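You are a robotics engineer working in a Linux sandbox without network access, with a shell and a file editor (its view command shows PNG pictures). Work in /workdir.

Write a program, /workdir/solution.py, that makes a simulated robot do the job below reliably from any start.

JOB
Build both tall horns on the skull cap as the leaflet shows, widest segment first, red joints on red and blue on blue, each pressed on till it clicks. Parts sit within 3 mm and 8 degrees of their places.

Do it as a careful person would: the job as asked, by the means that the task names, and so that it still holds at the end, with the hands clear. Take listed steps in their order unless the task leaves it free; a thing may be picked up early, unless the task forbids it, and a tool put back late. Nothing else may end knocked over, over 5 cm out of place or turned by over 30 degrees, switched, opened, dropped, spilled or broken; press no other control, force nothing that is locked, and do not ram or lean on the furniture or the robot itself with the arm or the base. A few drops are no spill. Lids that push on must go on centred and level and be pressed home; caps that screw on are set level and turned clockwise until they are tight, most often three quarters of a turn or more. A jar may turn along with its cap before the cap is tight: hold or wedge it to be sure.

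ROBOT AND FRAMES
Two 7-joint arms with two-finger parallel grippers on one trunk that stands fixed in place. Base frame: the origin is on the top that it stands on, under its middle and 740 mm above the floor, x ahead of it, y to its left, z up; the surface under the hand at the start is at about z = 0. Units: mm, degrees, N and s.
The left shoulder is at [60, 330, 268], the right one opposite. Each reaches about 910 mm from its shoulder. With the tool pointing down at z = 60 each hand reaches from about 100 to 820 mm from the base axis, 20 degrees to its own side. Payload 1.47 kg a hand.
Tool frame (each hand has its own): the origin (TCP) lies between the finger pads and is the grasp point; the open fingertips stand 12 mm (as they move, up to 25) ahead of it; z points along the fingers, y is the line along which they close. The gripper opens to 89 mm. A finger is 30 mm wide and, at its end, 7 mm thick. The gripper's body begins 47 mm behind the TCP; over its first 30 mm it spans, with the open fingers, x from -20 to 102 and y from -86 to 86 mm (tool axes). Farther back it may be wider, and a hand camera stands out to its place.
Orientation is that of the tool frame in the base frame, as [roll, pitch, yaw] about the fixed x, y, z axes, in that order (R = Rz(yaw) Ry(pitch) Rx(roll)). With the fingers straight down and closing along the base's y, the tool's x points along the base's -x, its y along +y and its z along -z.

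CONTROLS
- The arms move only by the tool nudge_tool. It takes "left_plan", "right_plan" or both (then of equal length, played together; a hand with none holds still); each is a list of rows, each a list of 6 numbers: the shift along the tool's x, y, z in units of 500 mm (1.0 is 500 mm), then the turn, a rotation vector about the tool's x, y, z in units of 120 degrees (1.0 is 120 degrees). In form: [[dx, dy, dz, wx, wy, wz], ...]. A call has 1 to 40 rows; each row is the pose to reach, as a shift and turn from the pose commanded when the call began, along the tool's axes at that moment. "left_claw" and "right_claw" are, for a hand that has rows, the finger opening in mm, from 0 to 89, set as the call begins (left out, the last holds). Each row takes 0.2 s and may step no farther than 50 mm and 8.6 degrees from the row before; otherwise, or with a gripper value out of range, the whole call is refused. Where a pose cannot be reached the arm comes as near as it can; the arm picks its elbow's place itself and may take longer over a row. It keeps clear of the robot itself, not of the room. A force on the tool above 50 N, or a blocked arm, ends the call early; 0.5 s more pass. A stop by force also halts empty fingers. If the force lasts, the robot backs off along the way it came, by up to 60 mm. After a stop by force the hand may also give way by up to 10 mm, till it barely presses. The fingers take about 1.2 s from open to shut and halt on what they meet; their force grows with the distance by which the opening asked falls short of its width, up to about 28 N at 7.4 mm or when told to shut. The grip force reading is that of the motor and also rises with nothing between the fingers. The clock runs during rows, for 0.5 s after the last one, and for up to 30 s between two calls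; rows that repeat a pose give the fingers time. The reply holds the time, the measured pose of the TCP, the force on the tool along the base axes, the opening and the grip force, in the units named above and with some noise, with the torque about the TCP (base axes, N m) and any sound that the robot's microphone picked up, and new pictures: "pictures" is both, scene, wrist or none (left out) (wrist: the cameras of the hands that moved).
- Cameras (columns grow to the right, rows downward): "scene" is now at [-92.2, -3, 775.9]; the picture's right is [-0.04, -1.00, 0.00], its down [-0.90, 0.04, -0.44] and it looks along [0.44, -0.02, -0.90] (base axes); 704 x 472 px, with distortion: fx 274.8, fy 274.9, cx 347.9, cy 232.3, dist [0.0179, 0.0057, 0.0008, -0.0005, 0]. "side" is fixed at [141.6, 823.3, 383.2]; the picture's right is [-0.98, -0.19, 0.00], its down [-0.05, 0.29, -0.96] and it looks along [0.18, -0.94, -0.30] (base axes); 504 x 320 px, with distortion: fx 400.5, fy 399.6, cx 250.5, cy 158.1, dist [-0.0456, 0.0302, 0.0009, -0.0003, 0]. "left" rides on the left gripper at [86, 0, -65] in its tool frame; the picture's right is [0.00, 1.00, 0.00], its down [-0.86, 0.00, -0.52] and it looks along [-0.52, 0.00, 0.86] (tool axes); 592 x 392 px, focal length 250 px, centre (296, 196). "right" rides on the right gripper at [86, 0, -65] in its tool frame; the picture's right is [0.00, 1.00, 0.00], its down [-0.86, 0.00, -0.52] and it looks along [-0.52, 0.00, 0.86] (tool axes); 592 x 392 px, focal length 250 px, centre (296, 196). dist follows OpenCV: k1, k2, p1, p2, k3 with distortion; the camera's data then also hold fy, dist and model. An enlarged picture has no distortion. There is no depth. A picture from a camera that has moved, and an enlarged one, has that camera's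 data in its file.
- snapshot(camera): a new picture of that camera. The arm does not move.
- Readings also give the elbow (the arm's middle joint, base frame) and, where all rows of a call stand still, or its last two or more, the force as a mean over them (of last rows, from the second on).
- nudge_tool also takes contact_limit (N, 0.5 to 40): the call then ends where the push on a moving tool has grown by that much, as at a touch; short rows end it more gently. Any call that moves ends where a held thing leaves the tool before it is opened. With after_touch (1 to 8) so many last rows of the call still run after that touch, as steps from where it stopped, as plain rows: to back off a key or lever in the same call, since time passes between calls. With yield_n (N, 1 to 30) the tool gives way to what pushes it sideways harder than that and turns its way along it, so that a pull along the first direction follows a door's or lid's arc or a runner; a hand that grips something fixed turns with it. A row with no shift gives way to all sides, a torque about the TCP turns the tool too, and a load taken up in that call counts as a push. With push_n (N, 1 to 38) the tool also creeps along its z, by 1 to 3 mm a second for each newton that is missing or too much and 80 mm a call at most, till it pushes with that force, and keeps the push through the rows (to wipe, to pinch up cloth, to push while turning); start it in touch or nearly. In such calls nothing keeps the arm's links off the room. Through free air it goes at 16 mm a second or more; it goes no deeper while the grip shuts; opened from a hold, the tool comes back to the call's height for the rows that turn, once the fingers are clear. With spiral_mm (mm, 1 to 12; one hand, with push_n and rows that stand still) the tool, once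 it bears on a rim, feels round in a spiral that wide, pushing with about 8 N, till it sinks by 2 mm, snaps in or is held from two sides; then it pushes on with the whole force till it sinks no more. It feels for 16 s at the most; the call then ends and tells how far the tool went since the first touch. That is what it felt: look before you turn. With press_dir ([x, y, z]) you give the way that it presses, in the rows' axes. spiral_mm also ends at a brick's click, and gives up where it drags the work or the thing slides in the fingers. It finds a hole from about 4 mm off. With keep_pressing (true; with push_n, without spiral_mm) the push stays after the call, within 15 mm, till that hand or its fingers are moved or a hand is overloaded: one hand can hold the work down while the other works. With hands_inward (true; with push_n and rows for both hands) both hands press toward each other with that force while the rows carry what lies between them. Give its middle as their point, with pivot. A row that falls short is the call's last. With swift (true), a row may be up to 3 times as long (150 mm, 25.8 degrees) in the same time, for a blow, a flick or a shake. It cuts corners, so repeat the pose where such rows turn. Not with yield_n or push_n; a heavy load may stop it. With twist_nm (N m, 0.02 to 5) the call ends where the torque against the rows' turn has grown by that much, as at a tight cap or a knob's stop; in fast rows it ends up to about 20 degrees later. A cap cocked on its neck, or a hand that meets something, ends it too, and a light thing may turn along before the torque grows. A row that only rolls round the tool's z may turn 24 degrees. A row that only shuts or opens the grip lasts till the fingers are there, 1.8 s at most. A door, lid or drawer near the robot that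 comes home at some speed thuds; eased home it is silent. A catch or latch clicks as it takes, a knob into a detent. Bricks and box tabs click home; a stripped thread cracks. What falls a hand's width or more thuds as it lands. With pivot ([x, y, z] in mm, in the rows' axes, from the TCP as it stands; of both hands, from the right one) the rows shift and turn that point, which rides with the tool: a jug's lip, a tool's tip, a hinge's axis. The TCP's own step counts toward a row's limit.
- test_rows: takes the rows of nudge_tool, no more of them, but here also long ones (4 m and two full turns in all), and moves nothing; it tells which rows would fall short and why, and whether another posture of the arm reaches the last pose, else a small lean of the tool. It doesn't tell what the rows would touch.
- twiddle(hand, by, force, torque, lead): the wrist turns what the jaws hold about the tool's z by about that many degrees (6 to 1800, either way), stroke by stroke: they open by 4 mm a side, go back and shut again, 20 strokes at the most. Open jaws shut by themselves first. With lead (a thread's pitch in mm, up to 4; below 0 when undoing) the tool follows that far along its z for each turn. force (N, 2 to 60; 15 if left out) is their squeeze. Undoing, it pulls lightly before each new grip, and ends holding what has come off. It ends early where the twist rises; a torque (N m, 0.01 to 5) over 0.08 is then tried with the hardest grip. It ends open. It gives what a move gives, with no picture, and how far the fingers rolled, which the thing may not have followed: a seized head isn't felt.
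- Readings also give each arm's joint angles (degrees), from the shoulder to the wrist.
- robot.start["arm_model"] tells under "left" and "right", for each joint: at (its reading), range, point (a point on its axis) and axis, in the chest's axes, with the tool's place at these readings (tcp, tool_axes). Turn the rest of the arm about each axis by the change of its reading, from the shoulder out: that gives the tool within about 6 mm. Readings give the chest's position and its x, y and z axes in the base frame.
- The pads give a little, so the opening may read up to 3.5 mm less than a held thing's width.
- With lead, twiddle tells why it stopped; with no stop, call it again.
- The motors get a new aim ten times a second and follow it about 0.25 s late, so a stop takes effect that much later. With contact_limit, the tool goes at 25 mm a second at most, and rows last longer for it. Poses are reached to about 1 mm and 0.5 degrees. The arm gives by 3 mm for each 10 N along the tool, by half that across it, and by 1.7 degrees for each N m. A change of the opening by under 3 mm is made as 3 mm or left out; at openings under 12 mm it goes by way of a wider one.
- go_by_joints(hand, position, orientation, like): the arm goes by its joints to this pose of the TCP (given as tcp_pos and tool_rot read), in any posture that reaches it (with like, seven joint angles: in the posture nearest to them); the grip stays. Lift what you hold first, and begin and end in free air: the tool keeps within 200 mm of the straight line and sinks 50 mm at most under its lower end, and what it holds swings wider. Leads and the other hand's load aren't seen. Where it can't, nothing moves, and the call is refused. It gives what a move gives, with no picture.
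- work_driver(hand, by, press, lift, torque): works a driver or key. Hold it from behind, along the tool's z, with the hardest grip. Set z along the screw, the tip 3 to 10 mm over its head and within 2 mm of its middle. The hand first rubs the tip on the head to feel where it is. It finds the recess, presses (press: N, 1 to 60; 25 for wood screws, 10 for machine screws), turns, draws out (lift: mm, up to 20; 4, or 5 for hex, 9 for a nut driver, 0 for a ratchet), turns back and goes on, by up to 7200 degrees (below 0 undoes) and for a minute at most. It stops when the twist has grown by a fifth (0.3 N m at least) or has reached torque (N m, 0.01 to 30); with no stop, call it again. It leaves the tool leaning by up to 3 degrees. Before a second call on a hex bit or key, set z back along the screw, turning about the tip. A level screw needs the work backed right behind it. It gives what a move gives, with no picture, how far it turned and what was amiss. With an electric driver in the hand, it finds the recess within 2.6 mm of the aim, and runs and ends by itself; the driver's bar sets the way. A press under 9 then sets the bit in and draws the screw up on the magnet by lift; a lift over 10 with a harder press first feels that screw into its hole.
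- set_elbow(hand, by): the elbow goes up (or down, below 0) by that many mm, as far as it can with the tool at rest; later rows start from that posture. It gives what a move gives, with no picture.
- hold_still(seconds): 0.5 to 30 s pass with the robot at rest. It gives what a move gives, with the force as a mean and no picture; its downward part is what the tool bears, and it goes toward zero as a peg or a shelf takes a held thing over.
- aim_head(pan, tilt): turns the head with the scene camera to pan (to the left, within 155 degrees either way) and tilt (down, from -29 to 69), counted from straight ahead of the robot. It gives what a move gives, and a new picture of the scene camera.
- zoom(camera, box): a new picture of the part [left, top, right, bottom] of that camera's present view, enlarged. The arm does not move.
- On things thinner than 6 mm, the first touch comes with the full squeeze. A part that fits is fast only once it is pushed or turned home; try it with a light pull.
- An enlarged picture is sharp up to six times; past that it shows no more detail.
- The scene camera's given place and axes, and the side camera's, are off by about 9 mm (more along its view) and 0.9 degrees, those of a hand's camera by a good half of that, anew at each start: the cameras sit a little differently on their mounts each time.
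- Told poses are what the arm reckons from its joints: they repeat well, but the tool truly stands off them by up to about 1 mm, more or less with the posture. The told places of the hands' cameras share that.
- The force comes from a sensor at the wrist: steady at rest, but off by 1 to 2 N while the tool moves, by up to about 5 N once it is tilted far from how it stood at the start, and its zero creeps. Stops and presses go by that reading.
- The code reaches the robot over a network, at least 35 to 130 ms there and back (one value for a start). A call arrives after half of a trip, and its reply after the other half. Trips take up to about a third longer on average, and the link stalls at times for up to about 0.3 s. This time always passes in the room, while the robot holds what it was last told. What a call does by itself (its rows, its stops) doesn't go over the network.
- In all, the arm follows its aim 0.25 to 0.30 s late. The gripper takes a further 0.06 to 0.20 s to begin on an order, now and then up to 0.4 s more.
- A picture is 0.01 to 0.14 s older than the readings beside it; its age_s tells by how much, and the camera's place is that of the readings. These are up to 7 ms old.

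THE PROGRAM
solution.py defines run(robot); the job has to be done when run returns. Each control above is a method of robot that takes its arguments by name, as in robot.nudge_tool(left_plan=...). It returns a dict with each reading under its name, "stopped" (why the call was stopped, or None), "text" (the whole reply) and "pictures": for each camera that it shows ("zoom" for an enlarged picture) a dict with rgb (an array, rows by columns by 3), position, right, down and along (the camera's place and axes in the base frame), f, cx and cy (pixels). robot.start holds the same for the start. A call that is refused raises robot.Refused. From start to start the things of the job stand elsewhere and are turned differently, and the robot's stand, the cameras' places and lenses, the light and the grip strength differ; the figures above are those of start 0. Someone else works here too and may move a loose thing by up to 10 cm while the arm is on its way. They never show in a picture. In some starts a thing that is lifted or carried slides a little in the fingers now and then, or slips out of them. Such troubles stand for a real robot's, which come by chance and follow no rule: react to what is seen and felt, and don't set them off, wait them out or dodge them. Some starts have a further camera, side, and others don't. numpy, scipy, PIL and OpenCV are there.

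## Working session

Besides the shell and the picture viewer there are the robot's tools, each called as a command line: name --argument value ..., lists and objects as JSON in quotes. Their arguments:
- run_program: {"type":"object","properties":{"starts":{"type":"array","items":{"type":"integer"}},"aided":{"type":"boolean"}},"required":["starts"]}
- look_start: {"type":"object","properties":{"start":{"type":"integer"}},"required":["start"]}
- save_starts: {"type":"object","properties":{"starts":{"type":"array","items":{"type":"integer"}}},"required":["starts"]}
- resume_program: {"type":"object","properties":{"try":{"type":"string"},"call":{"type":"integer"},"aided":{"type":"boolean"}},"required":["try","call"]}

Start 0 reads:
clock: 0.0
left_tcp_pos: [358.2, 157.3, 362.5]
left_tool_rot: [-179.9, 0.1, 179.9]
left_wrist_force: [0.0, 0.0, 0.0]
left_moment: [0.0, 0.0, 0.0]
left_width: 88.7
left_grasp_force: 0.1
left_joint angles: [62.4, -28.6, -23.8, 119.1, -11.2, 87.3, -138.4]
left_elbow: [33.2, 427.0, 547.8]
right_tcp_pos: [446.4, -121.3, 277.0]
right_tool_rot: [179.9, 0.0, -180.0]
right_wrist_force: [0.0, 0.0, 0.0]
right_moment: [0.0, 0.0, 0.0]
right_width: 88.7
right_grasp_force: 0.1
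right_joint angles: [41.5, -7.6, -12.4, 117.0, -1.7, 70.5, -150.3]
right_elbow: [75.8, -331.0, 565.2]
chest position: [-0.1, 0.0, 267.9]
chest axes: [[1.0, 0.0004, 0.0], [-0.0004, 1.0, 0.0], [0.0, 0.0, 1.0]]
head pan, tilt: [-2.5, 63.8]
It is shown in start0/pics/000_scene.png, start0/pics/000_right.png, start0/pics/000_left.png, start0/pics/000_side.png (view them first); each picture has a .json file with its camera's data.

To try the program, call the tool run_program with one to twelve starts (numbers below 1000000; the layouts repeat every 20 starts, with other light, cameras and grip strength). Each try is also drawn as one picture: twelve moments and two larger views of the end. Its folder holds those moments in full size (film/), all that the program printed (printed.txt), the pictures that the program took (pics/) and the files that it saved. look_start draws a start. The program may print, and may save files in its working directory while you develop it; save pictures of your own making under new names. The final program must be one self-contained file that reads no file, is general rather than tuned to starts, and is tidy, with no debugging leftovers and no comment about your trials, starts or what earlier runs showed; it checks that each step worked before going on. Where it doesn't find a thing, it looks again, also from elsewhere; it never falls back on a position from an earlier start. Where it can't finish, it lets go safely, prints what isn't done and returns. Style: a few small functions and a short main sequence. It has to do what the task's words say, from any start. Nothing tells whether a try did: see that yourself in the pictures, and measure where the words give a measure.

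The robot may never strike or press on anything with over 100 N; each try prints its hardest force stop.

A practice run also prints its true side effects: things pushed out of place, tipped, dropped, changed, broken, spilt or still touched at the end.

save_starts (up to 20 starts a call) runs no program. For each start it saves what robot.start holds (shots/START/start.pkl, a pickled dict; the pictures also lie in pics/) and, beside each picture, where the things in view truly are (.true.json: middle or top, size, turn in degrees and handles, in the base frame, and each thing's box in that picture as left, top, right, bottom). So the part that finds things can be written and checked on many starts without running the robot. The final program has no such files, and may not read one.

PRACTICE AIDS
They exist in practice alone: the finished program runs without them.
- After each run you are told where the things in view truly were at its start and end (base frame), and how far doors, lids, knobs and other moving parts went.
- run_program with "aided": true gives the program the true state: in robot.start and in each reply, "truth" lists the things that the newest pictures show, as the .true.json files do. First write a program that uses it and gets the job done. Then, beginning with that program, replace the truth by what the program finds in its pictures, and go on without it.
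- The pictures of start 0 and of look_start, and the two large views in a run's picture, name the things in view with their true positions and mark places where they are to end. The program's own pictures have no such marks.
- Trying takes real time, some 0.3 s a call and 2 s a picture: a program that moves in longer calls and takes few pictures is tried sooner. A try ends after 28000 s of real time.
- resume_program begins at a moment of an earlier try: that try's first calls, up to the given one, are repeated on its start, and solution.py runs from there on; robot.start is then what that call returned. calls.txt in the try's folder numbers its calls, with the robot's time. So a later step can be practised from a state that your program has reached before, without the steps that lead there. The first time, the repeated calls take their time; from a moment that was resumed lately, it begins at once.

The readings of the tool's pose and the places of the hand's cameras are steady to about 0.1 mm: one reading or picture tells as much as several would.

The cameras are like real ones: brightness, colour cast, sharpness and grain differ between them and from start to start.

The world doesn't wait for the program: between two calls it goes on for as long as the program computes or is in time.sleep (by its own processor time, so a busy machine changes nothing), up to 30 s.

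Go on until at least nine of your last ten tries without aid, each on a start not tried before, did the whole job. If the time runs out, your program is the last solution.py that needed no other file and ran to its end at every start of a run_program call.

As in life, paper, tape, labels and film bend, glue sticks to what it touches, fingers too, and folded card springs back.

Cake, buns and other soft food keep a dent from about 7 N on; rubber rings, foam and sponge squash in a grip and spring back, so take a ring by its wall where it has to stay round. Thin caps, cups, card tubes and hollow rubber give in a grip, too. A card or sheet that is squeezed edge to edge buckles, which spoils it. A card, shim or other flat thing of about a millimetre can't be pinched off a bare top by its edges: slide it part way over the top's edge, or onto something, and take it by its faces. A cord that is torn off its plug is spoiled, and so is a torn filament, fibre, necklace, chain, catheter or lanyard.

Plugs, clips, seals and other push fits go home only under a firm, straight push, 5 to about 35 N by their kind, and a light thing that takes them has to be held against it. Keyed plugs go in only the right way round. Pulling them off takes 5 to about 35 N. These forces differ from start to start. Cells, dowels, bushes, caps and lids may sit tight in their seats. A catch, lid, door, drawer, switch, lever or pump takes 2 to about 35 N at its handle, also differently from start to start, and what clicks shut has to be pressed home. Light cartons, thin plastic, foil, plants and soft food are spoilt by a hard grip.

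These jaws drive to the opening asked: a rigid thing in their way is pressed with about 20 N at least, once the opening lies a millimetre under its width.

```bash
cd /workdir; ls -laR . | head -50; cat start0/pics/*.json
```

```text
.:
total 16
drwxr-xr-x  4 agent agent 4096 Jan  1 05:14 .
drwxr-xr-x 22 root  root  4096 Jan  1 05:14 ..
drwxr-xr-x  2 agent agent 4096 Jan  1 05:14 pics
drwxr-xr-x  3 agent agent 4096 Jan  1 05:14 start0

./pics:
total 8
drwxr-xr-x 2 agent agent 4096 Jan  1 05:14 .
drwxr-xr-x 4 agent agent 4096 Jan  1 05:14 ..

./start0:
total 12
drwxr-xr-x 3 agent agent 4096 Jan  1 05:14 .
drwxr-xr-x 4 agent agent 4096 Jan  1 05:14 ..
drwxr-xr-x 2 agent agent 4096 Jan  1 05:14 pics

./start0/pics:
total 1396
drwxr-xr-x 2 agent agent   4096 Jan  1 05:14 .
drwxr-xr-x 3 agent agent   4096 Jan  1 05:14 ..
-rw-r--r-- 1 agent agent    194 Jan  1  1970 000_left.json
-rw-r--r-- 1 agent agent 361060 Jan  1  1970 000_left.png
-rw-r--r-- 1 agent agent    194 Jan  1  1970 000_right.json
-rw-r--r-- 1 agent agent 303277 Jan  1  1970 000_right.png
-rw-r--r-- 1 agent agent    270 Jan  1  1970 000_scene.json
-rw-r--r-- 1 agent agent 508673 Jan  1  1970 000_scene.png
-rw-r--r-- 1 agent agent    275 Jan  1  1970 000_side.json
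-rw-r--r-- 1 agent agent 219855 Jan  1  1970 000_side.png
{"position": [272.5, 156.4, 427.9], "right": [0.0021, 1.0, -0.0009], "down": [0.8543, -0.0013, 0.5197], "along": [0.5197, -0.0019, -0.8543], "f": 249.6, "cx": 296.0, "cy": 196.0, "age_s": 0.022}{"position": [360.3, -120.6, 341.0], "right": [-0.0004, 1.0, 0.0015], "down": [0.8555, -0.0004, 0.5179], "along": [0.5179, 0.0015, -0.8555], "f": 249.6, "cx": 296.0, "cy": 196.0, "age_s": 0.023}{"position": [-92.2, -3.0, 775.9], "right": [-0.0438, -0.999, 0.0], "down": [-0.8962, 0.0392, -0.442], "along": [0.4416, -0.0193, -0.897], "f": 274.8, "cx": 347.9, "cy": 232.3, "fy": 274.9, "dist": [0.0179, 0.0057, 0.0008, -0.0005, 0], "model": "radial", "age_s": 0.044}{"position": [141.6, 823.3, 383.2], "right": [-0.9827, -0.1851, 0.0], "down": [-0.0547, 0.2904, -0.9553], "along": [0.1768, -0.9388, -0.2955], "f": 400.5, "cx": 250.5, "cy": 158.1, "fy": 399.6, "dist": [-0.0456, 0.0302, 0.0009, -0.0003, 0], "model": "radial", "age_s": 0.025}
```

View /workdir/start0/pics/000_scene.png

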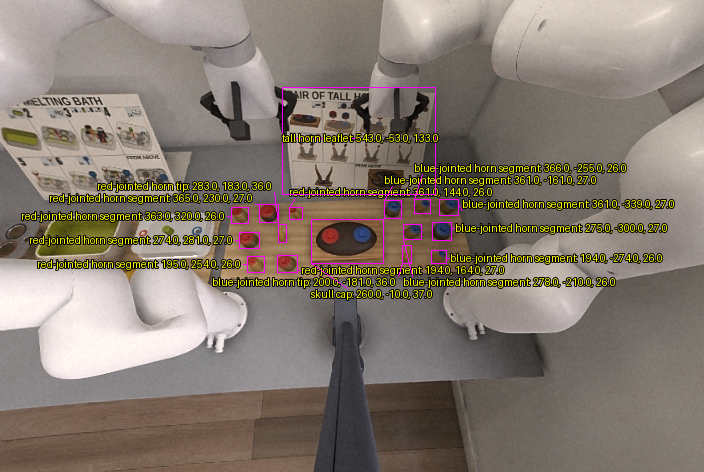

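View /workdir/start0/pics/000_right.png

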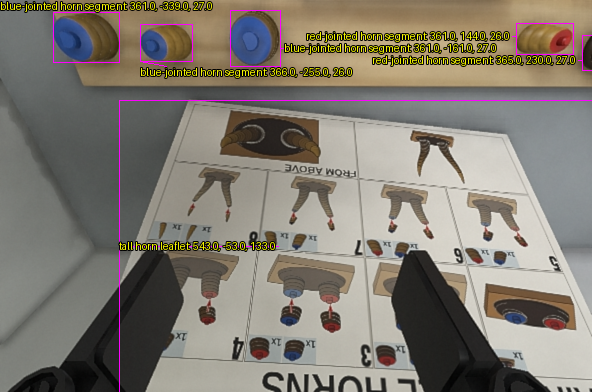

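View /workdir/start0/pics/000_left.png

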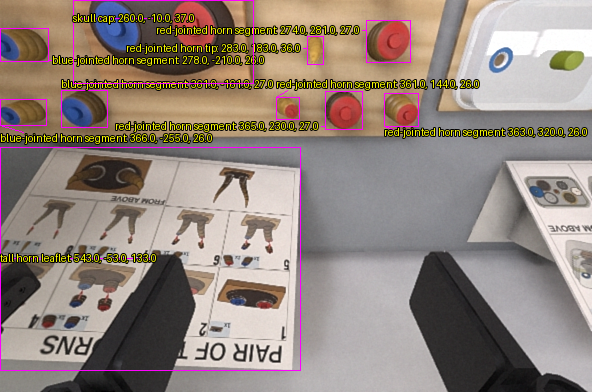

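View /workdir/start0/pics/000_side.png

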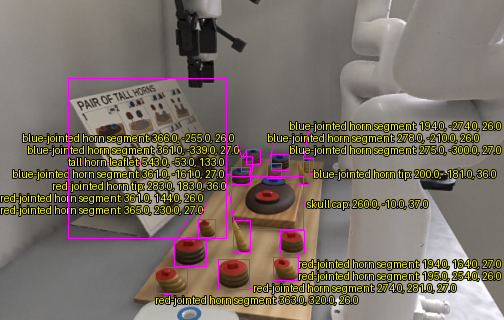

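save_starts --starts '[0,1,2,3,4,5,6,7,8,9,10,11,12,13,14,15,16,17,18,19]'

```text
shots/0: start.pkl, pics/000_scene.true.json, pics/000_right.true.json, pics/000_left.true.json, pics/000_side.true.json
shots/1: start.pkl, pics/000_scene.true.json, pics/000_right.true.json, pics/000_left.true.json, pics/000_side.true.json
shots/2: start.pkl, pics/000_scene.true.json, pics/000_right.true.json, pics/000_left.true.json, pics/000_side.true.json
shots/3: start.pkl, pics/000_scene.true.json, pics/000_right.true.json, pics/000_left.true.json, pics/000_side.true.json
shots/4: start.pkl, pics/000_scene.true.json, pics/000_right.true.json, pics/000_left.true.json, pics/000_side.true.json
shots/5: start.pkl, pics/000_scene.true.json, pics/000_right.true.json, pics/000_left.true.json, pics/000_side.true.json
shots/6: start.pkl, pics/000_scene.true.json, pics/000_right.true.json, pics/000_left.true.json, pics/000_side.true.json
shots/7: start.pkl, pics/000_scene.true.json, pics/000_right.true.json, pics/000_left.true.json, pics/000_side.true.json
shots/8: start.pkl, pics/000_scene.true.json, pics/000_right.true.json, pics/000_left.true.json, pics/000_side.true.json
shots/9: start.pkl, pics/000_scene.true.json, pics/000_right.true.json, pics/000_left.true.json, pics/000_side.true.json
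shots/10: start.pkl, pics/000_scene.true.json, pics/000_right.true.json, pics/000_left.true.json, pics/000_side.true.json
shots/11: start.pkl, pics/000_scene.true.json, pics/000_right.true.json, pics/000_left.true.json, pics/000_side.true.json
shots/12: start.pkl, pics/000_scene.true.json, pics/000_right.true.json, pics/000_left.true.json, pics/000_side.true.json
shots/13: start.pkl, pics/000_scene.true.json, pics/000_right.true.json, pics/000_left.true.json, pics/000_side.true.json
shots/14: start.pkl, pics/000_scene.true.json, pics/000_right.true.json, pics/000_left.true.json, pics/000_side.true.json
shots/15: start.pkl, pics/000_scene.true.json, pics/000_right.true.json, pics/000_left.true.json, pics/000_side.true.json
shots/16: start.pkl, pics/000_scene.true.json, pics/000_right.true.json, pics/000_left.true.json, pics/000_side.true.json
shots/17: start.pkl, pics/000_scene.true.json, pics/000_right.true.json, pics/000_left.true.json, pics/000_side.true.json
shots/18: start.pkl, pics/000_scene.true.json, pics/000_right.true.json, pics/000_left.true.json, pics/000_side.true.json
shots/19: start.pkl, pics/000_scene.true.json, pics/000_right.true.json, pics/000_left.true.json, pics/000_side.true.json
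```

```bash
cd /workdir; ls; nproc; free -g; python3 -c "import cv2,scipy,numpy,sys;print(cv2.__version__,scipy.__version__,numpy.__version__,sys.version)"; pip list 2>/dev/null | head -50
```

```text
pics
shots
start0
2
               total        used        free      shared  buff/cache   available
Mem:               3           0           3           0           0           3
Swap:              0           0           0
4.12.0 1.16.1 2.3.5 3.13.15 (main, Aug  5 2026, 12:25:43) [GCC 15.3.0]
```

```bash
cd /workdir; ls shots/0 shots/0/pics; cat shots/0/pics/000_scene.true.json; echo; python3 -c "
import pickle
s=pickle.load(open('shots/0/start.pkl','rb'))
for k,v in s.items():
    if k=='pictures':
        for c,p in v.items(): print(c,{a:(b if a!='rgb' else b.shape) for a,b in p.items()})
    else: print(k,v)
"
```

```text
shots/0:
pics
start.pkl

shots/0/pics:
000_left.json
000_left.png
000_left.true.json
000_right.json
000_right.png
000_right.true.json
000_scene.json
000_scene.png
000_scene.true.json
000_side.json
000_side.png
000_side.true.json
{"time_s": 0.0, "things": [{"name": "red-jointed horn segment", "centre": [365.0, 230.0, 27.0], "size": [54.0, 54.0, 36.0], "yaw": -81.0, "tilt": 0, "foot_top_z": [9.0, 45.0], "box": [259, 204, 278, 222]}, {"name": "red-jointed horn segment", "centre": [274.0, 281.0, 27.0], "size": [52.0, 49.0, 36.0], "yaw": -62.0, "tilt": 0, "foot_top_z": [9.0, 45.0], "box": [239, 232, 259, 248]}, {"name": "red-jointed horn segment", "centre": [194.0, 164.0, 27.0], "size": [51.0, 46.0, 36.0], "yaw": -71.0, "tilt": 0, "foot_top_z": [9.0, 45.0], "box": [277, 255, 297, 272]}, {"name": "red-jointed horn segment", "centre": [363.0, 320.0, 26.0], "size": [49.0, 42.0, 35.0], "yaw": -109.0, "tilt": 0, "foot_top_z": [9.0, 44.0], "box": [231, 207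, 248, 223]}, {"name": "red-jointed horn segment", "centre": [195.0, 254.0, 26.0], "size": [44.0, 38.0, 35.0], "yaw": -104.0, "tilt": 0, "foot_top_z": [9.0, 44.0], "box": [247, 256, 264, 272]}, {"name": "red-jointed horn segment", "centre": [361.0, 144.0, 26.0], "size": [35.0, 33.0, 35.0], "yaw": -64.0, "tilt": 0, "foot_top_z": [9.0, 44.0], "box": [289, 207, 302, 219]}, {"name": "red-jointed horn tip", "centre": [283.0, 183.0, 36.0], "size": [23.0, 32.0, 54.0], "yaw": -125.0, "tilt": 0, "foot_top_z": [9.0, 63.0], "box": [278, 224, 286, 242]}, {"name": "blue-jointed horn segment", "centre": [275.0, -300.0, 27.0], "size": [54.0, 54.0, 36.0], "yaw": -67.0, "tilt": 0, "foot_top_z": [9.0, 45.0], "box": [432, 222, 451, 240]}, {"name": "blue-jointed horn segment", "centre": [361.0, -161.0, 27.0], "size": [52.0, 49.0, 36.0], "yaw": -69.0, "tilt": 0, "foot_top_z": [9.0, 45.0], "box": [384, 200, 401, 218]}, {"name": "blue-jointed horn segment", "centre": [361.0, -339.0, 27.0], "size": [51.0, 46.0, 36.0], "yaw": -92.0, "tilt": 0, "foot_top_z": [9.0, 45.0], "box": [439, 199, 458, 215]}, {"name": "blue-jointed horn segment", "centre": [278.0, -210.0, 26.0], "size": [49.0, 42.0, 35.0], "yaw": -104.0, "tilt": 0, "foot_top_z": [9.0, 44.0], "box": [403, 224, 421, 239]}, {"name": "blue-jointed horn segment", "centre": [366.0, -255.0, 26.0], "size": [44.0, 38.0, 35.0], "yaw": -105.0, "tilt": 0, "foot_top_z": [9.0, 44.0], "box": [414, 199, 430, 213]}, {"name": "blue-jointed horn segment", "centre": [194.0, -274.0, 26.0], "size": [35.0, 33.0, 35.0], "yaw": -107.0, "tilt": 0, "foot_top_z": [9.0, 44.0], "box": [431, 250, 446, 263]}, {"name": "blue-jointed horn tip", "centre": [200.0, -181.0, 36.0], "size": [23.0, 32.0, 54.0], "yaw": -94.0, "tilt": 0, "foot_top_z": [9.0, 63.0], "box": [402, 245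, 411, 263]}, {"name": "tall horn leaflet", "centre": [543.0, -53.0, 133.0], "size": [420.0, 193.0, 265.0], "yaw": -96.0, "tilt": 0, "foot_top_z": [0.0, 265.0], "box": [282, 87, 435, 194]}, {"name": "skull cap", "centre": [260.0, -10.0, 37.0], "size": [210.0, 130.0, 55.0], "yaw": -90.0, "tilt": 0, "foot_top_z": [9.0, 64.0], "box": [311, 219, 383, 263]}]}
stopped None
text clock: 0.0
left_tcp_pos: [358.2, 157.3, 362.5]
left_tool_rot: [-179.9, 0.1, 179.9]
left_wrist_force: [0.0, 0.0, 0.0]
left_moment: [0.0, 0.0, 0.0]
left_width: 88.7
left_grasp_force: 0.1
left_joint angles: [62.4, -28.6, -23.8, 119.1, -11.2, 87.3, -138.4]
left_elbow: [33.2, 427.0, 547.8]
right_tcp_pos: [446.4, -121.3, 277.0]
right_tool_rot: [179.9, 0.0, -180.0]
right_wrist_force: [0.0, 0.0, 0.0]
right_moment: [0.0, 0.0, 0.0]
right_width: 88.7
right_grasp_force: 0.1
right_joint angles: [41.5, -7.6, -12.4, 117.0, -1.7, 70.5, -150.3]
right_elbow: [75.8, -331.0, 565.2]
chest position: [-0.1, 0.0, 267.9]
chest axes: [[1.0, 0.0004, 0.0], [-0.0004, 1.0, 0.0], [0.0, 0.0, 1.0]]
head pan, tilt: [-2.5, 63.8]
clock 0.0
left_tcp_pos [358.2, 157.3, 362.5]
left_tool_rot [-179.9, 0.1, 179.9]
left_wrist_force [0.0, 0.0, 0.0]
left_moment [0.0, 0.0, 0.0]
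left_width 88.7
left_grasp_force 0.1
left_joint angles [62.4, -28.6, -23.8, 119.1, -11.2, 87.3, -138.4]
left_elbow [33.2, 427.0, 547.8]
right_tcp_pos [446.4, -121.3, 277.0]
right_tool_rot [179.9, 0.0, -180.0]
right_wrist_force [0.0, 0.0, 0.0]
right_moment [0.0, 0.0, 0.0]
right_width 88.7
right_grasp_force 0.1
right_joint angles [41.5, -7.6, -12.4, 117.0, -1.7, 70.5, -150.3]
right_elbow [75.8, -331.0, 565.2]
chest position [-0.1, 0.0, 267.9]
chest axes [[1.0, 0.0004, 0.0], [-0.0004, 1.0, 0.0], [0.0, 0.0, 1.0]]
head pan, tilt [-2.5, 63.8]
scene {'position': array([-92.2,  -3. , 775.9]), 'right': array([-0.0438, -0.999 ,  0.    ]), 'down': array([-0.8962,  0.0392, -0.442 ]), 'along': array([ 0.4416, -0.0193, -0.897 ]), 'f': 274.8, 'cx': 347.9, 'cy': 232.3, 'fy': 274.9, 'dist': array([ 0.0179,  0.0057,  0.0008, -0.0005,  0.    ]), 'model': 'radial', 'age_s': 0.044, 'rgb': (472, 704, 3)}
right {'position': array([ 360.3, -120.6,  341. ]), 'right': array([-4.0e-04,  1.0e+00,  1.5e-03]), 'down': array([ 8.555e-01, -4.000e-04,  5.179e-01]), 'along': array([ 0.5179,  0.0015, -0.8555]), 'f': 249.6, 'cx': 296.0, 'cy': 196.0, 'age_s': 0.023, 'rgb': (392, 592, 3)}
left {'position': array([272.5, 156.4, 427.9]), 'right': array([ 2.1e-03,  1.0e+00, -9.0e-04]), 'down': array([ 0.8543, -0.0013,  0.5197]), 'along': array([ 0.5197, -0.0019, -0.8543]), 'f': 249.6, 'cx': 296.0, 'cy': 196.0, 'age_s': 0.022, 'rgb': (392, 592, 3)}
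side {'position': array([141.6, 823.3, 383.2]), 'right': array([-0.9827, -0.1851,  0.    ]), 'down': array([-0.0547,  0.2904, -0.9553]), 'along': array([ 0.1768, -0.9388, -0.2955]), 'f': 400.5, 'cx': 250.5, 'cy': 158.1, 'fy': 399.6, 'dist': array([-0.0456,  0.0302,  0.0009, -0.0003,  0.    ]), 'model': 'radial', 'age_s': 0.025, 'rgb': (320, 504, 3)}
arm_model {'left': {'at': [62.45, -28.65, -23.83, 119.13, -11.2, 87.3, -138.36], 'range': [[-175.0, 175.0], [-116.0, 118.0], [-175.0, 175.0], [-3.0, 181.0], [-175.0, 175.0], [-95.0, 178.0], [-175.0, 175.0]], 'point': [[60.0, 330.0, 0.0], [60.0, 330.0, 0.0], [-5.0, 454.5, 257.2], [33.3, 427.0, 280.2], [301.1, 208.1, 341.1], [301.1, 208.1, 341.1], [358.0, 157.3, 244.3]], 'axis': [[0.0, 0.0, -1.0], [0.8866, 0.4626, 0.0], [0.2218, -0.425, -0.8776], [0.647, 0.7375, -0.1937], [-0.7452, 0.6654, 0.044], [0.666, 0.7459, 0.0004], [-0.0026, 0.0017, 1.0]], 'slides': [False, False, False, False, False, False, False], 'tcp': [358.4, 157.0, 94.5], 'tool_axes': [[-1.0, 0.0021, -0.0026], [0.0022, 1.0, -0.0017], [0.0026, -0.0017, -1.0]]}, 'right': {'at': [41.46, -7.64, -12.37, 116.97, -1.7, 70.45, -150.26], 'range': [[-175.0, 175.0], [-116.0, 118.0], [-175.0, 175.0], [-3.0, 181.0], [-175.0, 175.0], [-95.0, 178.0], [-175.0, 175.0]], 'point': [[60.0, -330.0, 0.0], [60.0, -330.0, 0.0], [30.8, -355.8, 290.4], [76.3, -330.6, 297.3], [380.2, -159.4, 256.0], [380.2, -159.4, 256.0], [446.2, -121.6, 159.0]], 'axis': [[0.0, 0.0, 1.0], [-0.662, 0.7495, 0.0], [-0.0997, -0.088, 0.9911], [-0.4876, 0.8726, 0.0285], [0.8182, 0.4681, -0.3338], [-0.4964, 0.8681, 0.0005], [0.0005, 0.0009, -1.0]], 'slides': [False, False, False, False, False, False, False], 'tcp': [446.3, -121.5, 9.2], 'tool_axes': [[-1.0, -0.0003, -0.0005], [-0.0003, 1.0, 0.0009], [0.0005, 0.0009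, -1.0]]}}
```

```bash
cd /workdir; python3 -c "
from PIL import Image
ims=[Image.open(f'shots/{i}/pics/000_scene.png').crop((120,40,600,340)) for i in range(20)]
for k in range(2):
    W=Image.new('RGB',(480*3,300*4))
    for i,im in enumerate(ims[k*10:k*10+10]): W.paste(im,((i%3)*480,(i//3)*300))
    W.save(f'pics/all{k}.png')
"
```

```text
(no output)
```

View /workdir/pics/all0.png

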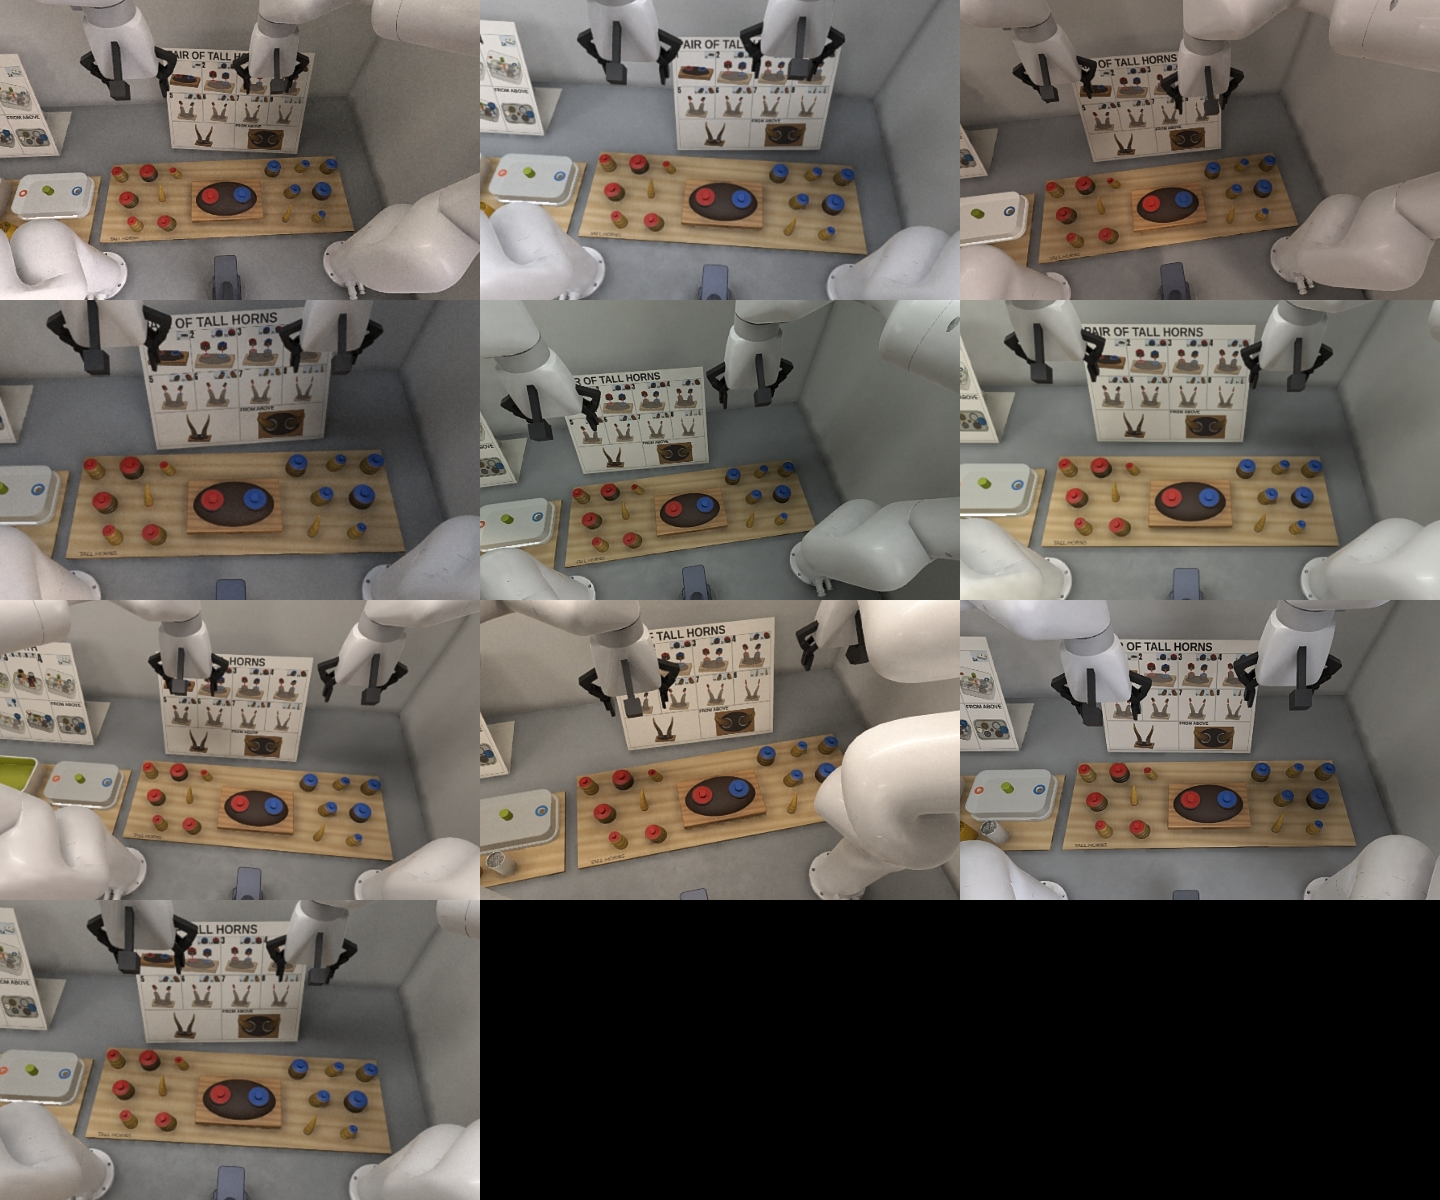

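View /workdir/pics/all1.png

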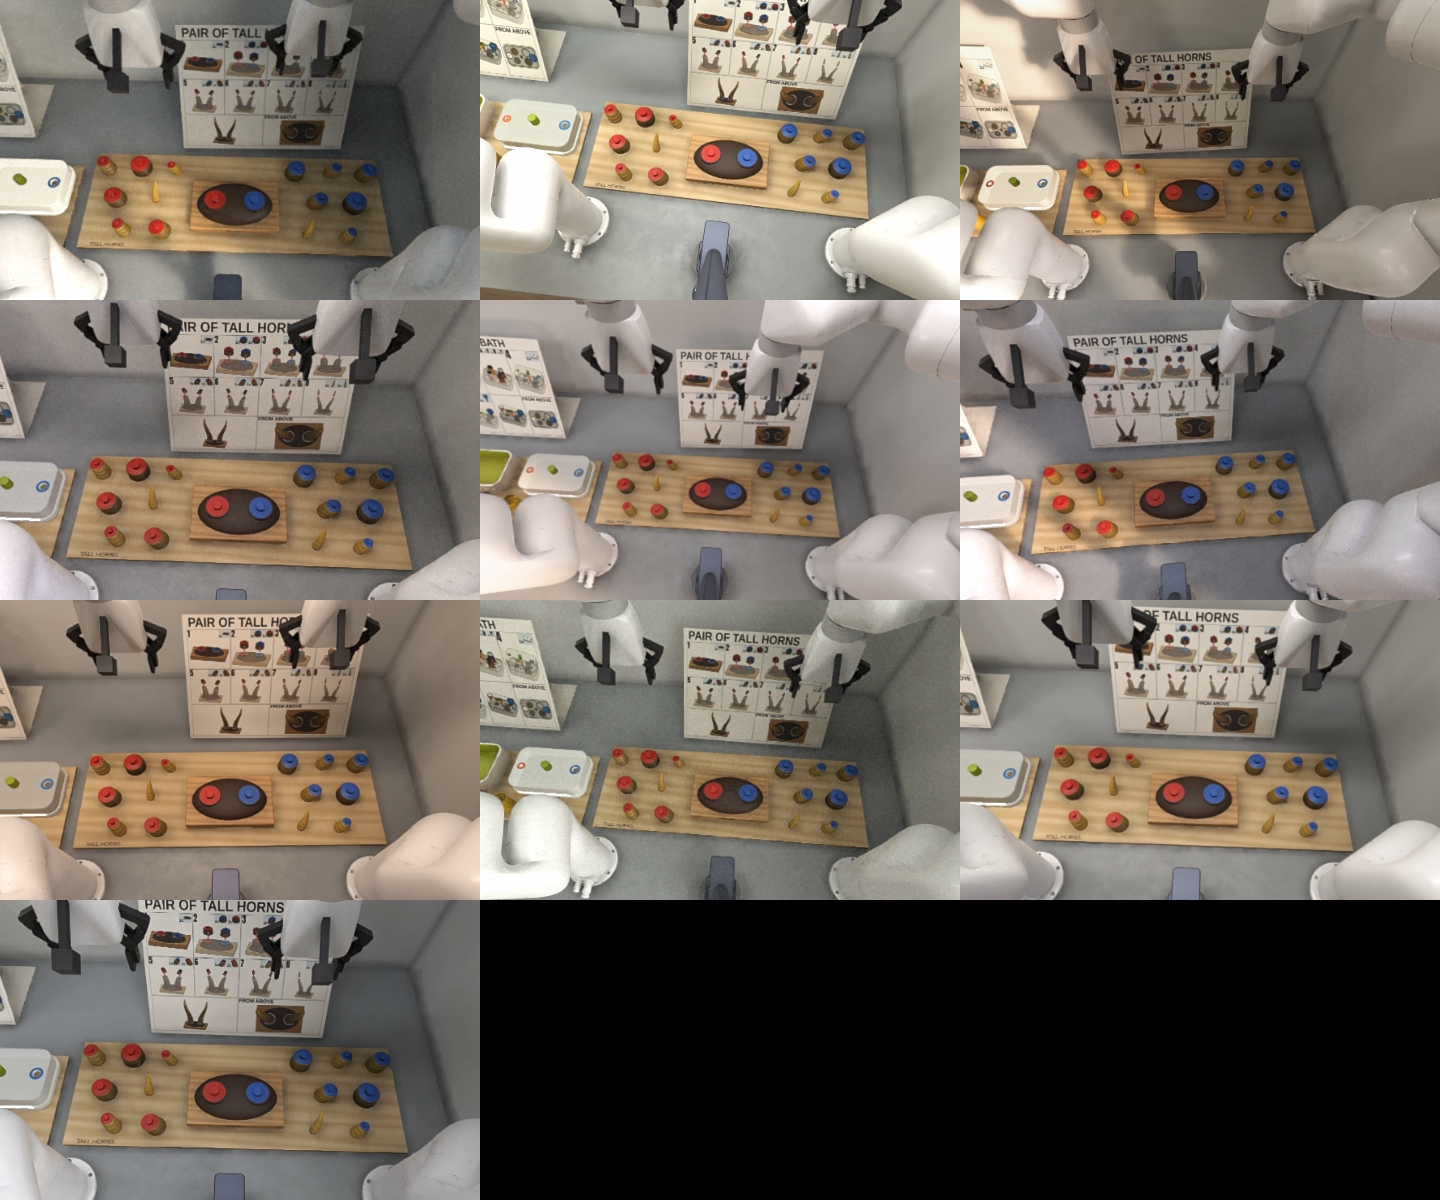

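```bash
cd /workdir; python3 -c "
import json,pickle
for i in range(20):
    s=pickle.load(open(f'shots/{i}/start.pkl','rb'))
    T={}
    for c in ['scene','left','right','side']:
        try:
            for t in json.load(open(f'shots/{i}/pics/000_{c}.true.json'))['things']: T[(t['name'],tuple(t['centre']))]=t
        except Exception as e: pass
    print('==',i,s['left_tcp_pos'],s['right_tcp_pos'],s['chest position'],s['head pan, tilt'],list(s['pictures']), len(T))
    for t in T.values():
        if i<4 or 'horn seg' not in t['name']: print('  ',t['name'],t['centre'],t['size'],t['yaw'],t['tilt'],t['foot_top_z'])
"
```

```text
== 0 [358.2, 157.3, 362.5] [446.4, -121.3, 277.0] [-0.1, 0.0, 267.9] [-2.5, 63.8] ['scene', 'right', 'left', 'side'] 16
   red-jointed horn segment [365.0, 230.0, 27.0] [54.0, 54.0, 36.0] -81.0 0 [9.0, 45.0]
   red-jointed horn segment [274.0, 281.0, 27.0] [52.0, 49.0, 36.0] -62.0 0 [9.0, 45.0]
   red-jointed horn segment [194.0, 164.0, 27.0] [51.0, 46.0, 36.0] -71.0 0 [9.0, 45.0]
   red-jointed horn segment [363.0, 320.0, 26.0] [49.0, 42.0, 35.0] -109.0 0 [9.0, 44.0]
   red-jointed horn segment [195.0, 254.0, 26.0] [44.0, 38.0, 35.0] -104.0 0 [9.0, 44.0]
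   red-jointed horn segment [361.0, 144.0, 26.0] [35.0, 33.0, 35.0] -64.0 0 [9.0, 44.0]
   red-jointed horn tip [283.0, 183.0, 36.0] [23.0, 32.0, 54.0] -125.0 0 [9.0, 63.0]
   blue-jointed horn segment [275.0, -300.0, 27.0] [54.0, 54.0, 36.0] -67.0 0 [9.0, 45.0]
   blue-jointed horn segment [361.0, -161.0, 27.0] [52.0, 49.0, 36.0] -69.0 0 [9.0, 45.0]
   blue-jointed horn segment [361.0, -339.0, 27.0] [51.0, 46.0, 36.0] -92.0 0 [9.0, 45.0]
   blue-jointed horn segment [278.0, -210.0, 26.0] [49.0, 42.0, 35.0] -104.0 0 [9.0, 44.0]
   blue-jointed horn segment [366.0, -255.0, 26.0] [44.0, 38.0, 35.0] -105.0 0 [9.0, 44.0]
   blue-jointed horn segment [194.0, -274.0, 26.0] [35.0, 33.0, 35.0] -107.0 0 [9.0, 44.0]
   blue-jointed horn tip [200.0, -181.0, 36.0] [23.0, 32.0, 54.0] -94.0 0 [9.0, 63.0]
   tall horn leaflet [543.0, -53.0, 133.0] [420.0, 193.0, 265.0] -96.0 0 [0.0, 265.0]
   skull cap [260.0, -10.0, 37.0] [210.0, 130.0, 55.0] -90.0 0 [9.0, 64.0]
== 1 [354.1, 166.0, 359.6] [378.3, -101.7, 363.8] [-0.1, -0.1, 268.2] [3.3, 63.9] ['scene', 'right', 'left', 'side'] 16
   red-jointed horn segment [365.0, 230.0, 27.0] [54.0, 54.0, 36.0] -81.0 0 [9.0, 45.0]
   red-jointed horn segment [274.0, 281.0, 27.0] [52.0, 49.0, 36.0] -62.0 0 [9.0, 45.0]
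   red-jointed horn segment [194.0, 164.0, 27.0] [51.0, 46.0, 36.0] -71.0 0 [9.0, 45.0]
   red-jointed horn segment [363.0, 320.0, 26.0] [49.0, 42.0, 35.0] -109.0 0 [9.0, 44.0]
   red-jointed horn segment [195.0, 254.0, 26.0] [44.0, 38.0, 35.0] -104.0 0 [9.0, 44.0]
   red-jointed horn segment [361.0, 144.0, 26.0] [35.0, 33.0, 35.0] -64.0 0 [9.0, 44.0]
   red-jointed horn tip [283.0, 183.0, 36.0] [23.0, 32.0, 54.0] -125.0 0 [9.0, 63.0]
   blue-jointed horn segment [275.0, -300.0, 27.0] [54.0, 54.0, 36.0] -67.0 0 [9.0, 45.0]
   blue-jointed horn segment [361.0, -161.0, 27.0] [52.0, 49.0, 36.0] -69.0 0 [9.0, 45.0]
   blue-jointed horn segment [361.0, -339.0, 27.0] [51.0, 46.0, 36.0] -92.0 0 [9.0, 45.0]
   blue-jointed horn segment [278.0, -210.0, 26.0] [49.0, 42.0, 35.0] -104.0 0 [9.0, 44.0]
   blue-jointed horn segment [366.0, -255.0, 26.0] [44.0, 38.0, 35.0] -105.0 0 [9.0, 44.0]
   blue-jointed horn segment [194.0, -274.0, 26.0] [35.0, 33.0, 35.0] -107.0 0 [9.0, 44.0]
   blue-jointed horn tip [200.0, -181.0, 36.0] [23.0, 32.0, 54.0] -94.0 0 [9.0, 63.0]
   tall horn leaflet [544.0, -72.0, 133.0] [420.0, 193.0, 265.0] -86.0 0 [0.0, 265.0]
   skull cap [260.0, -10.0, 37.0] [210.0, 130.0, 55.0] -90.0 0 [9.0, 64.0]
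== 2 [461.6, 187.0, 288.6] [373.9, -115.0, 297.2] [0.1, -0.1, 267.8] [-8.7, 63.5] ['scene', 'right', 'left', 'side'] 16
   red-jointed horn segment [365.0, 230.0, 27.0] [54.0, 54.0, 36.0] -81.0 0 [9.0, 45.0]
   red-jointed horn segment [274.0, 281.0, 27.0] [52.0, 49.0, 36.0] -62.0 0 [9.0, 45.0]
   red-jointed horn segment [194.0, 164.0, 27.0] [51.0, 46.0, 36.0] -71.0 0 [9.0, 45.0]
   red-jointed horn segment [363.0, 320.0, 26.0] [49.0, 42.0, 35.0] -109.0 0 [9.0, 44.0]
   red-jointed horn segment [195.0, 254.0, 26.0] [44.0, 38.0, 35.0] -104.0 0 [9.0, 44.0]
   red-jointed horn segment [361.0, 144.0, 26.0] [35.0, 33.0, 35.0] -64.0 0 [9.0, 44.0]
   red-jointed horn tip [283.0, 183.0, 36.0] [23.0, 32.0, 54.0] -125.0 0 [9.0, 63.0]
   blue-jointed horn segment [275.0, -300.0, 27.0] [54.0, 54.0, 36.0] -67.0 0 [9.0, 45.0]
   blue-jointed horn segment [361.0, -161.0, 27.0] [52.0, 49.0, 36.0] -69.0 0 [9.0, 45.0]
   blue-jointed horn segment [361.0, -339.0, 27.0] [51.0, 46.0, 36.0] -92.0 0 [9.0, 45.0]
   blue-jointed horn segment [278.0, -210.0, 26.0] [49.0, 42.0, 35.0] -104.0 0 [9.0, 44.0]
   blue-jointed horn segment [366.0, -255.0, 26.0] [44.0, 38.0, 35.0] -105.0 0 [9.0, 44.0]
   blue-jointed horn segment [194.0, -274.0, 26.0] [35.0, 33.0, 35.0] -107.0 0 [9.0, 44.0]
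   blue-jointed horn tip [200.0, -181.0, 36.0] [23.0, 32.0, 54.0] -94.0 0 [9.0, 63.0]
   tall horn leaflet [552.0, -1.0, 133.0] [420.0, 193.0, 265.0] -91.0 0 [0.0, 265.0]
   skull cap [260.0, -10.0, 37.0] [210.0, 130.0, 55.0] -90.0 0 [9.0, 64.0]
== 3 [357.3, 160.8, 359.3] [428.3, -176.5, 277.5] [-0.1, 0.1, 267.9] [-1.0, 62.7] ['scene', 'right', 'left', 'side'] 16
   red-jointed horn segment [365.0, 230.0, 27.0] [54.0, 54.0, 36.0] -81.0 0 [9.0, 45.0]
   red-jointed horn segment [274.0, 281.0, 27.0] [52.0, 49.0, 36.0] -62.0 0 [9.0, 45.0]
   red-jointed horn segment [194.0, 164.0, 27.0] [51.0, 46.0, 36.0] -71.0 0 [9.0, 45.0]
   red-jointed horn segment [363.0, 320.0, 26.0] [49.0, 42.0, 35.0] -109.0 0 [9.0, 44.0]
   red-jointed horn segment [195.0, 254.0, 26.0] [44.0, 38.0, 35.0] -104.0 0 [9.0, 44.0]
   red-jointed horn segment [361.0, 144.0, 26.0] [35.0, 33.0, 35.0] -64.0 0 [9.0, 44.0]
   red-jointed horn tip [283.0, 183.0, 36.0] [23.0, 32.0, 54.0] -125.0 0 [9.0, 63.0]
   blue-jointed horn segment [275.0, -300.0, 27.0] [54.0, 54.0, 36.0] -67.0 0 [9.0, 45.0]
   blue-jointed horn segment [361.0, -161.0, 27.0] [52.0, 49.0, 36.0] -69.0 0 [9.0, 45.0]
   blue-jointed horn segment [361.0, -339.0, 27.0] [51.0, 46.0, 36.0] -92.0 0 [9.0, 45.0]
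   blue-jointed horn segment [278.0, -210.0, 26.0] [49.0, 42.0, 35.0] -104.0 0 [9.0, 44.0]
   blue-jointed horn segment [366.0, -255.0, 26.0] [44.0, 38.0, 35.0] -105.0 0 [9.0, 44.0]
   blue-jointed horn segment [194.0, -274.0, 26.0] [35.0, 33.0, 35.0] -107.0 0 [9.0, 44.0]
   blue-jointed horn tip [200.0, -181.0, 36.0] [23.0, 32.0, 54.0] -94.0 0 [9.0, 63.0]
   tall horn leaflet [535.0, -26.0, 133.0] [420.0, 193.0, 265.0] -87.0 0 [0.0, 265.0]
   skull cap [260.0, -10.0, 37.0] [210.0, 130.0, 55.0] -90.0 0 [9.0, 64.0]
== 4 [332.6, 207.8, 355.5] [354.9, -165.4, 353.4] [0.1, -0.1, 268.0] [-9.0, 61.8] ['scene', 'right', 'left', 'side'] 16
   red-jointed horn tip [283.0, 183.0, 36.0] [23.0, 32.0, 54.0] -125.0 0 [9.0, 63.0]
   blue-jointed horn tip [200.0, -181.0, 36.0] [23.0, 32.0, 54.0] -94.0 0 [9.0, 63.0]
   tall horn leaflet [546.0, 111.0, 133.0] [420.0, 193.0, 265.0] -93.0 0 [0.0, 265.0]
   skull cap [260.0, -10.0, 37.0] [210.0, 130.0, 55.0] -90.0 0 [9.0, 64.0]
== 5 [403.0, 227.4, 317.4] [422.4, -188.9, 279.0] [0.1, -0.1, 267.9] [0.3, 63.4] ['scene', 'right', 'left', 'side'] 16
   red-jointed horn tip [283.0, 183.0, 36.0] [23.0, 32.0, 54.0] -125.0 0 [9.0, 63.0]
   blue-jointed horn tip [200.0, -181.0, 36.0] [23.0, 32.0, 54.0] -94.0 0 [9.0, 63.0]
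   tall horn leaflet [559.0, 46.0, 133.0] [420.0, 193.0, 265.0] -90.0 0 [0.0, 265.0]
   skull cap [260.0, -10.0, 37.0] [210.0, 130.0, 55.0] -90.0 0 [9.0, 64.0]
== 6 [432.8, 163.4, 295.7] [421.3, -190.1, 306.6] [0.1, -0.0, 268.1] [4.7, 61.4] ['scene', 'right', 'left', 'side'] 16
   red-jointed horn tip [283.0, 183.0, 36.0] [23.0, 32.0, 54.0] -125.0 0 [9.0, 63.0]
   blue-jointed horn tip [200.0, -181.0, 36.0] [23.0, 32.0, 54.0] -94.0 0 [9.0, 63.0]
   tall horn leaflet [540.0, 82.0, 133.0] [420.0, 193.0, 265.0] -90.0 0 [0.0, 265.0]
   skull cap [260.0, -10.0, 37.0] [210.0, 130.0, 55.0] -90.0 0 [9.0, 64.0]
== 7 [388.8, 39.1, 311.1] [436.6, -361.5, 305.8] [-0.1, 0.0, 268.2] [-10.7, 60.9] ['scene', 'right', 'left', 'side'] 16
   red-jointed horn tip [333.0, 83.0, 36.0] [23.0, 32.0, 54.0] -125.0 0 [9.0, 63.0]
   blue-jointed horn tip [250.0, -281.0, 36.0] [23.0, 32.0, 54.0] -94.0 0 [9.0, 63.0]
   skull cap [310.0, -110.0, 37.0] [210.0, 130.0, 55.0] -90.0 0 [9.0, 64.0]
   tall horn leaflet [606.0, -103.0, 133.0] [420.0, 193.0, 265.0] -93.0 0 [0.0, 265.0]
== 8 [365.4, 141.5, 312.1] [353.9, -166.9, 354.6] [-0.0, -0.1, 267.9] [-0.6, 60.3] ['scene', 'right', 'left', 'side'] 16
   red-jointed horn tip [333.0, 133.0, 36.0] [23.0, 32.0, 54.0] -125.0 0 [9.0, 63.0]
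   blue-jointed horn tip [250.0, -231.0, 36.0] [23.0, 32.0, 54.0] -94.0 0 [9.0, 63.0]
   tall horn leaflet [592.0, 15.0, 133.0] [420.0, 193.0, 265.0] -91.0 0 [0.0, 265.0]
   skull cap [310.0, -60.0, 37.0] [210.0, 130.0, 55.0] -90.0 0 [9.0, 64.0]
== 9 [358.5, 158.4, 360.6] [444.2, -129.9, 266.4] [-0.1, 0.3, 267.9] [3.0, 63.3] ['scene', 'right', 'left', 'side'] 16
   red-jointed horn tip [283.0, 183.0, 36.0] [23.0, 32.0, 54.0] -125.0 0 [9.0, 63.0]
   blue-jointed horn tip [200.0, -181.0, 36.0] [23.0, 32.0, 54.0] -94.0 0 [9.0, 63.0]
   tall horn leaflet [543.0, 51.0, 133.0] [420.0, 193.0, 265.0] -86.0 0 [0.0, 265.0]
   skull cap [260.0, -10.0, 37.0] [210.0, 130.0, 55.0] -90.0 0 [9.0, 64.0]
== 10 [356.0, 161.6, 335.3] [440.6, -141.6, 291.1] [-0.2, -0.1, 268.1] [1.7, 63.0] ['scene', 'right', 'left', 'side'] 16
   red-jointed horn tip [283.0, 183.0, 36.0] [23.0, 32.0, 54.0] -125.0 0 [9.0, 63.0]
   blue-jointed horn tip [200.0, -181.0, 36.0] [23.0, 32.0, 54.0] -94.0 0 [9.0, 63.0]
   tall horn leaflet [536.0, -78.0, 133.0] [420.0, 193.0, 265.0] -89.0 0 [0.0, 265.0]
   skull cap [260.0, -10.0, 37.0] [210.0, 130.0, 55.0] -90.0 0 [9.0, 64.0]
== 11 [424.4, 184.3, 294.1] [361.2, -150.4, 350.0] [0.0, -0.0, 268.0] [7.8, 68.8] ['scene', 'right', 'left', 'side'] 16
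   red-jointed horn tip [283.0, 183.0, 36.0] [23.0, 32.0, 54.0] -125.0 0 [9.0, 63.0]
   blue-jointed horn tip [200.0, -181.0, 36.0] [23.0, 32.0, 54.0] -94.0 0 [9.0, 63.0]
   tall horn leaflet [528.0, -86.0, 133.0] [420.0, 193.0, 265.0] -90.0 0 [0.0, 265.0]
   skull cap [260.0, -10.0, 37.0] [210.0, 130.0, 55.0] -90.0 0 [9.0, 64.0]
== 12 [448.7, 206.7, 283.5] [421.4, -191.2, 276.8] [-0.0, 0.1, 268.0] [-1.2, 63.6] ['scene', 'right', 'left', 'side'] 16
   red-jointed horn tip [283.0, 183.0, 36.0] [23.0, 32.0, 54.0] -125.0 0 [9.0, 63.0]
   blue-jointed horn tip [200.0, -181.0, 36.0] [23.0, 32.0, 54.0] -94.0 0 [9.0, 63.0]
   tall horn leaflet [536.0, 8.0, 133.0] [420.0, 193.0, 265.0] -87.0 0 [0.0, 265.0]
   skull cap [260.0, -10.0, 37.0] [210.0, 130.0, 55.0] -90.0 0 [9.0, 64.0]
== 13 [427.2, 177.8, 302.2] [360.3, -153.0, 349.0] [0.0, -0.0, 268.0] [1.6, 63.1] ['scene', 'right', 'left', 'side'] 16
   red-jointed horn tip [283.0, 183.0, 36.0] [23.0, 32.0, 54.0] -125.0 0 [9.0, 63.0]
   blue-jointed horn tip [200.0, -181.0, 36.0] [23.0, 32.0, 54.0] -94.0 0 [9.0, 63.0]
   tall horn leaflet [531.0, -46.0, 133.0] [420.0, 193.0, 265.0] -89.0 0 [0.0, 265.0]
   skull cap [260.0, -10.0, 37.0] [210.0, 130.0, 55.0] -90.0 0 [9.0, 64.0]
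== 14 [348.4, 179.0, 361.1] [377.8, -102.9, 292.9] [-0.1, -0.3, 268.2] [3.8, 63.4] ['scene', 'right', 'left', 'side'] 16
   red-jointed horn tip [283.0, 183.0, 36.0] [23.0, 32.0, 54.0] -125.0 0 [9.0, 63.0]
   blue-jointed horn tip [200.0, -181.0, 36.0] [23.0, 32.0, 54.0] -94.0 0 [9.0, 63.0]
   tall horn leaflet [552.0, -79.0, 133.0] [420.0, 193.0, 265.0] -88.0 0 [0.0, 265.0]
   skull cap [260.0, -10.0, 37.0] [210.0, 130.0, 55.0] -90.0 0 [9.0, 64.0]
== 15 [340.3, 194.1, 351.5] [429.6, -173.3, 267.0] [0.1, 0.2, 267.8] [-4.5, 63.3] ['scene', 'right', 'left', 'side'] 16
   red-jointed horn tip [283.0, 183.0, 36.0] [23.0, 32.0, 54.0] -125.0 0 [9.0, 63.0]
   blue-jointed horn tip [200.0, -181.0, 36.0] [23.0, 32.0, 54.0] -94.0 0 [9.0, 63.0]
   tall horn leaflet [557.0, 12.0, 133.0] [420.0, 193.0, 265.0] -90.0 0 [0.0, 265.0]
   skull cap [260.0, -10.0, 37.0] [210.0, 130.0, 55.0] -90.0 0 [9.0, 64.0]
== 16 [424.6, 183.4, 298.0] [424.7, -183.9, 305.4] [-0.1, 0.1, 267.9] [-1.0, 63.9] ['scene', 'right', 'left', 'side'] 16
   red-jointed horn tip [283.0, 183.0, 36.0] [23.0, 32.0, 54.0] -125.0 0 [9.0, 63.0]
   blue-jointed horn tip [200.0, -181.0, 36.0] [23.0, 32.0, 54.0] -94.0 0 [9.0, 63.0]
   tall horn leaflet [552.0, -117.0, 133.0] [420.0, 193.0, 265.0] -90.0 0 [0.0, 265.0]
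   skull cap [260.0, -10.0, 37.0] [210.0, 130.0, 55.0] -90.0 0 [9.0, 64.0]
== 17 [401.1, 231.6, 303.5] [426.0, -181.1, 263.1] [0.1, -0.0, 268.0] [4.6, 64.2] ['scene', 'right', 'left', 'side'] 16
   red-jointed horn tip [283.0, 183.0, 36.0] [23.0, 32.0, 54.0] -125.0 0 [9.0, 63.0]
   blue-jointed horn tip [200.0, -181.0, 36.0] [23.0, 32.0, 54.0] -94.0 0 [9.0, 63.0]
   tall horn leaflet [554.0, -69.0, 133.0] [420.0, 193.0, 265.0] -91.0 0 [0.0, 265.0]
   skull cap [260.0, -10.0, 37.0] [210.0, 130.0, 55.0] -90.0 0 [9.0, 64.0]
== 18 [364.4, 144.1, 349.7] [419.2, -195.8, 261.3] [0.2, -0.1, 268.1] [1.7, 63.7] ['scene', 'right', 'left', 'side'] 16
   red-jointed horn tip [283.0, 183.0, 36.0] [23.0, 32.0, 54.0] -125.0 0 [9.0, 63.0]
   blue-jointed horn tip [200.0, -181.0, 36.0] [23.0, 32.0, 54.0] -94.0 0 [9.0, 63.0]
   tall horn leaflet [554.0, -9.0, 133.0] [420.0, 193.0, 265.0] -90.0 0 [0.0, 265.0]
   skull cap [260.0, -10.0, 37.0] [210.0, 130.0, 55.0] -90.0 0 [9.0, 64.0]
== 19 [335.9, 202.2, 349.4] [373.1, -119.0, 299.0] [0.0, 0.0, 268.0] [0.5, 63.7] ['scene', 'right', 'left', 'side'] 16
   red-jointed horn tip [283.0, 183.0, 36.0] [23.0, 32.0, 54.0] -125.0 0 [9.0, 63.0]
   blue-jointed horn tip [200.0, -181.0, 36.0] [23.0, 32.0, 54.0] -94.0 0 [9.0, 63.0]
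   tall horn leaflet [537.0, -12.0, 133.0] [420.0, 193.0, 265.0] -91.0 0 [0.0, 265.0]
   skull cap [260.0, -10.0, 37.0] [210.0, 130.0, 55.0] -90.0 0 [9.0, 64.0]
```

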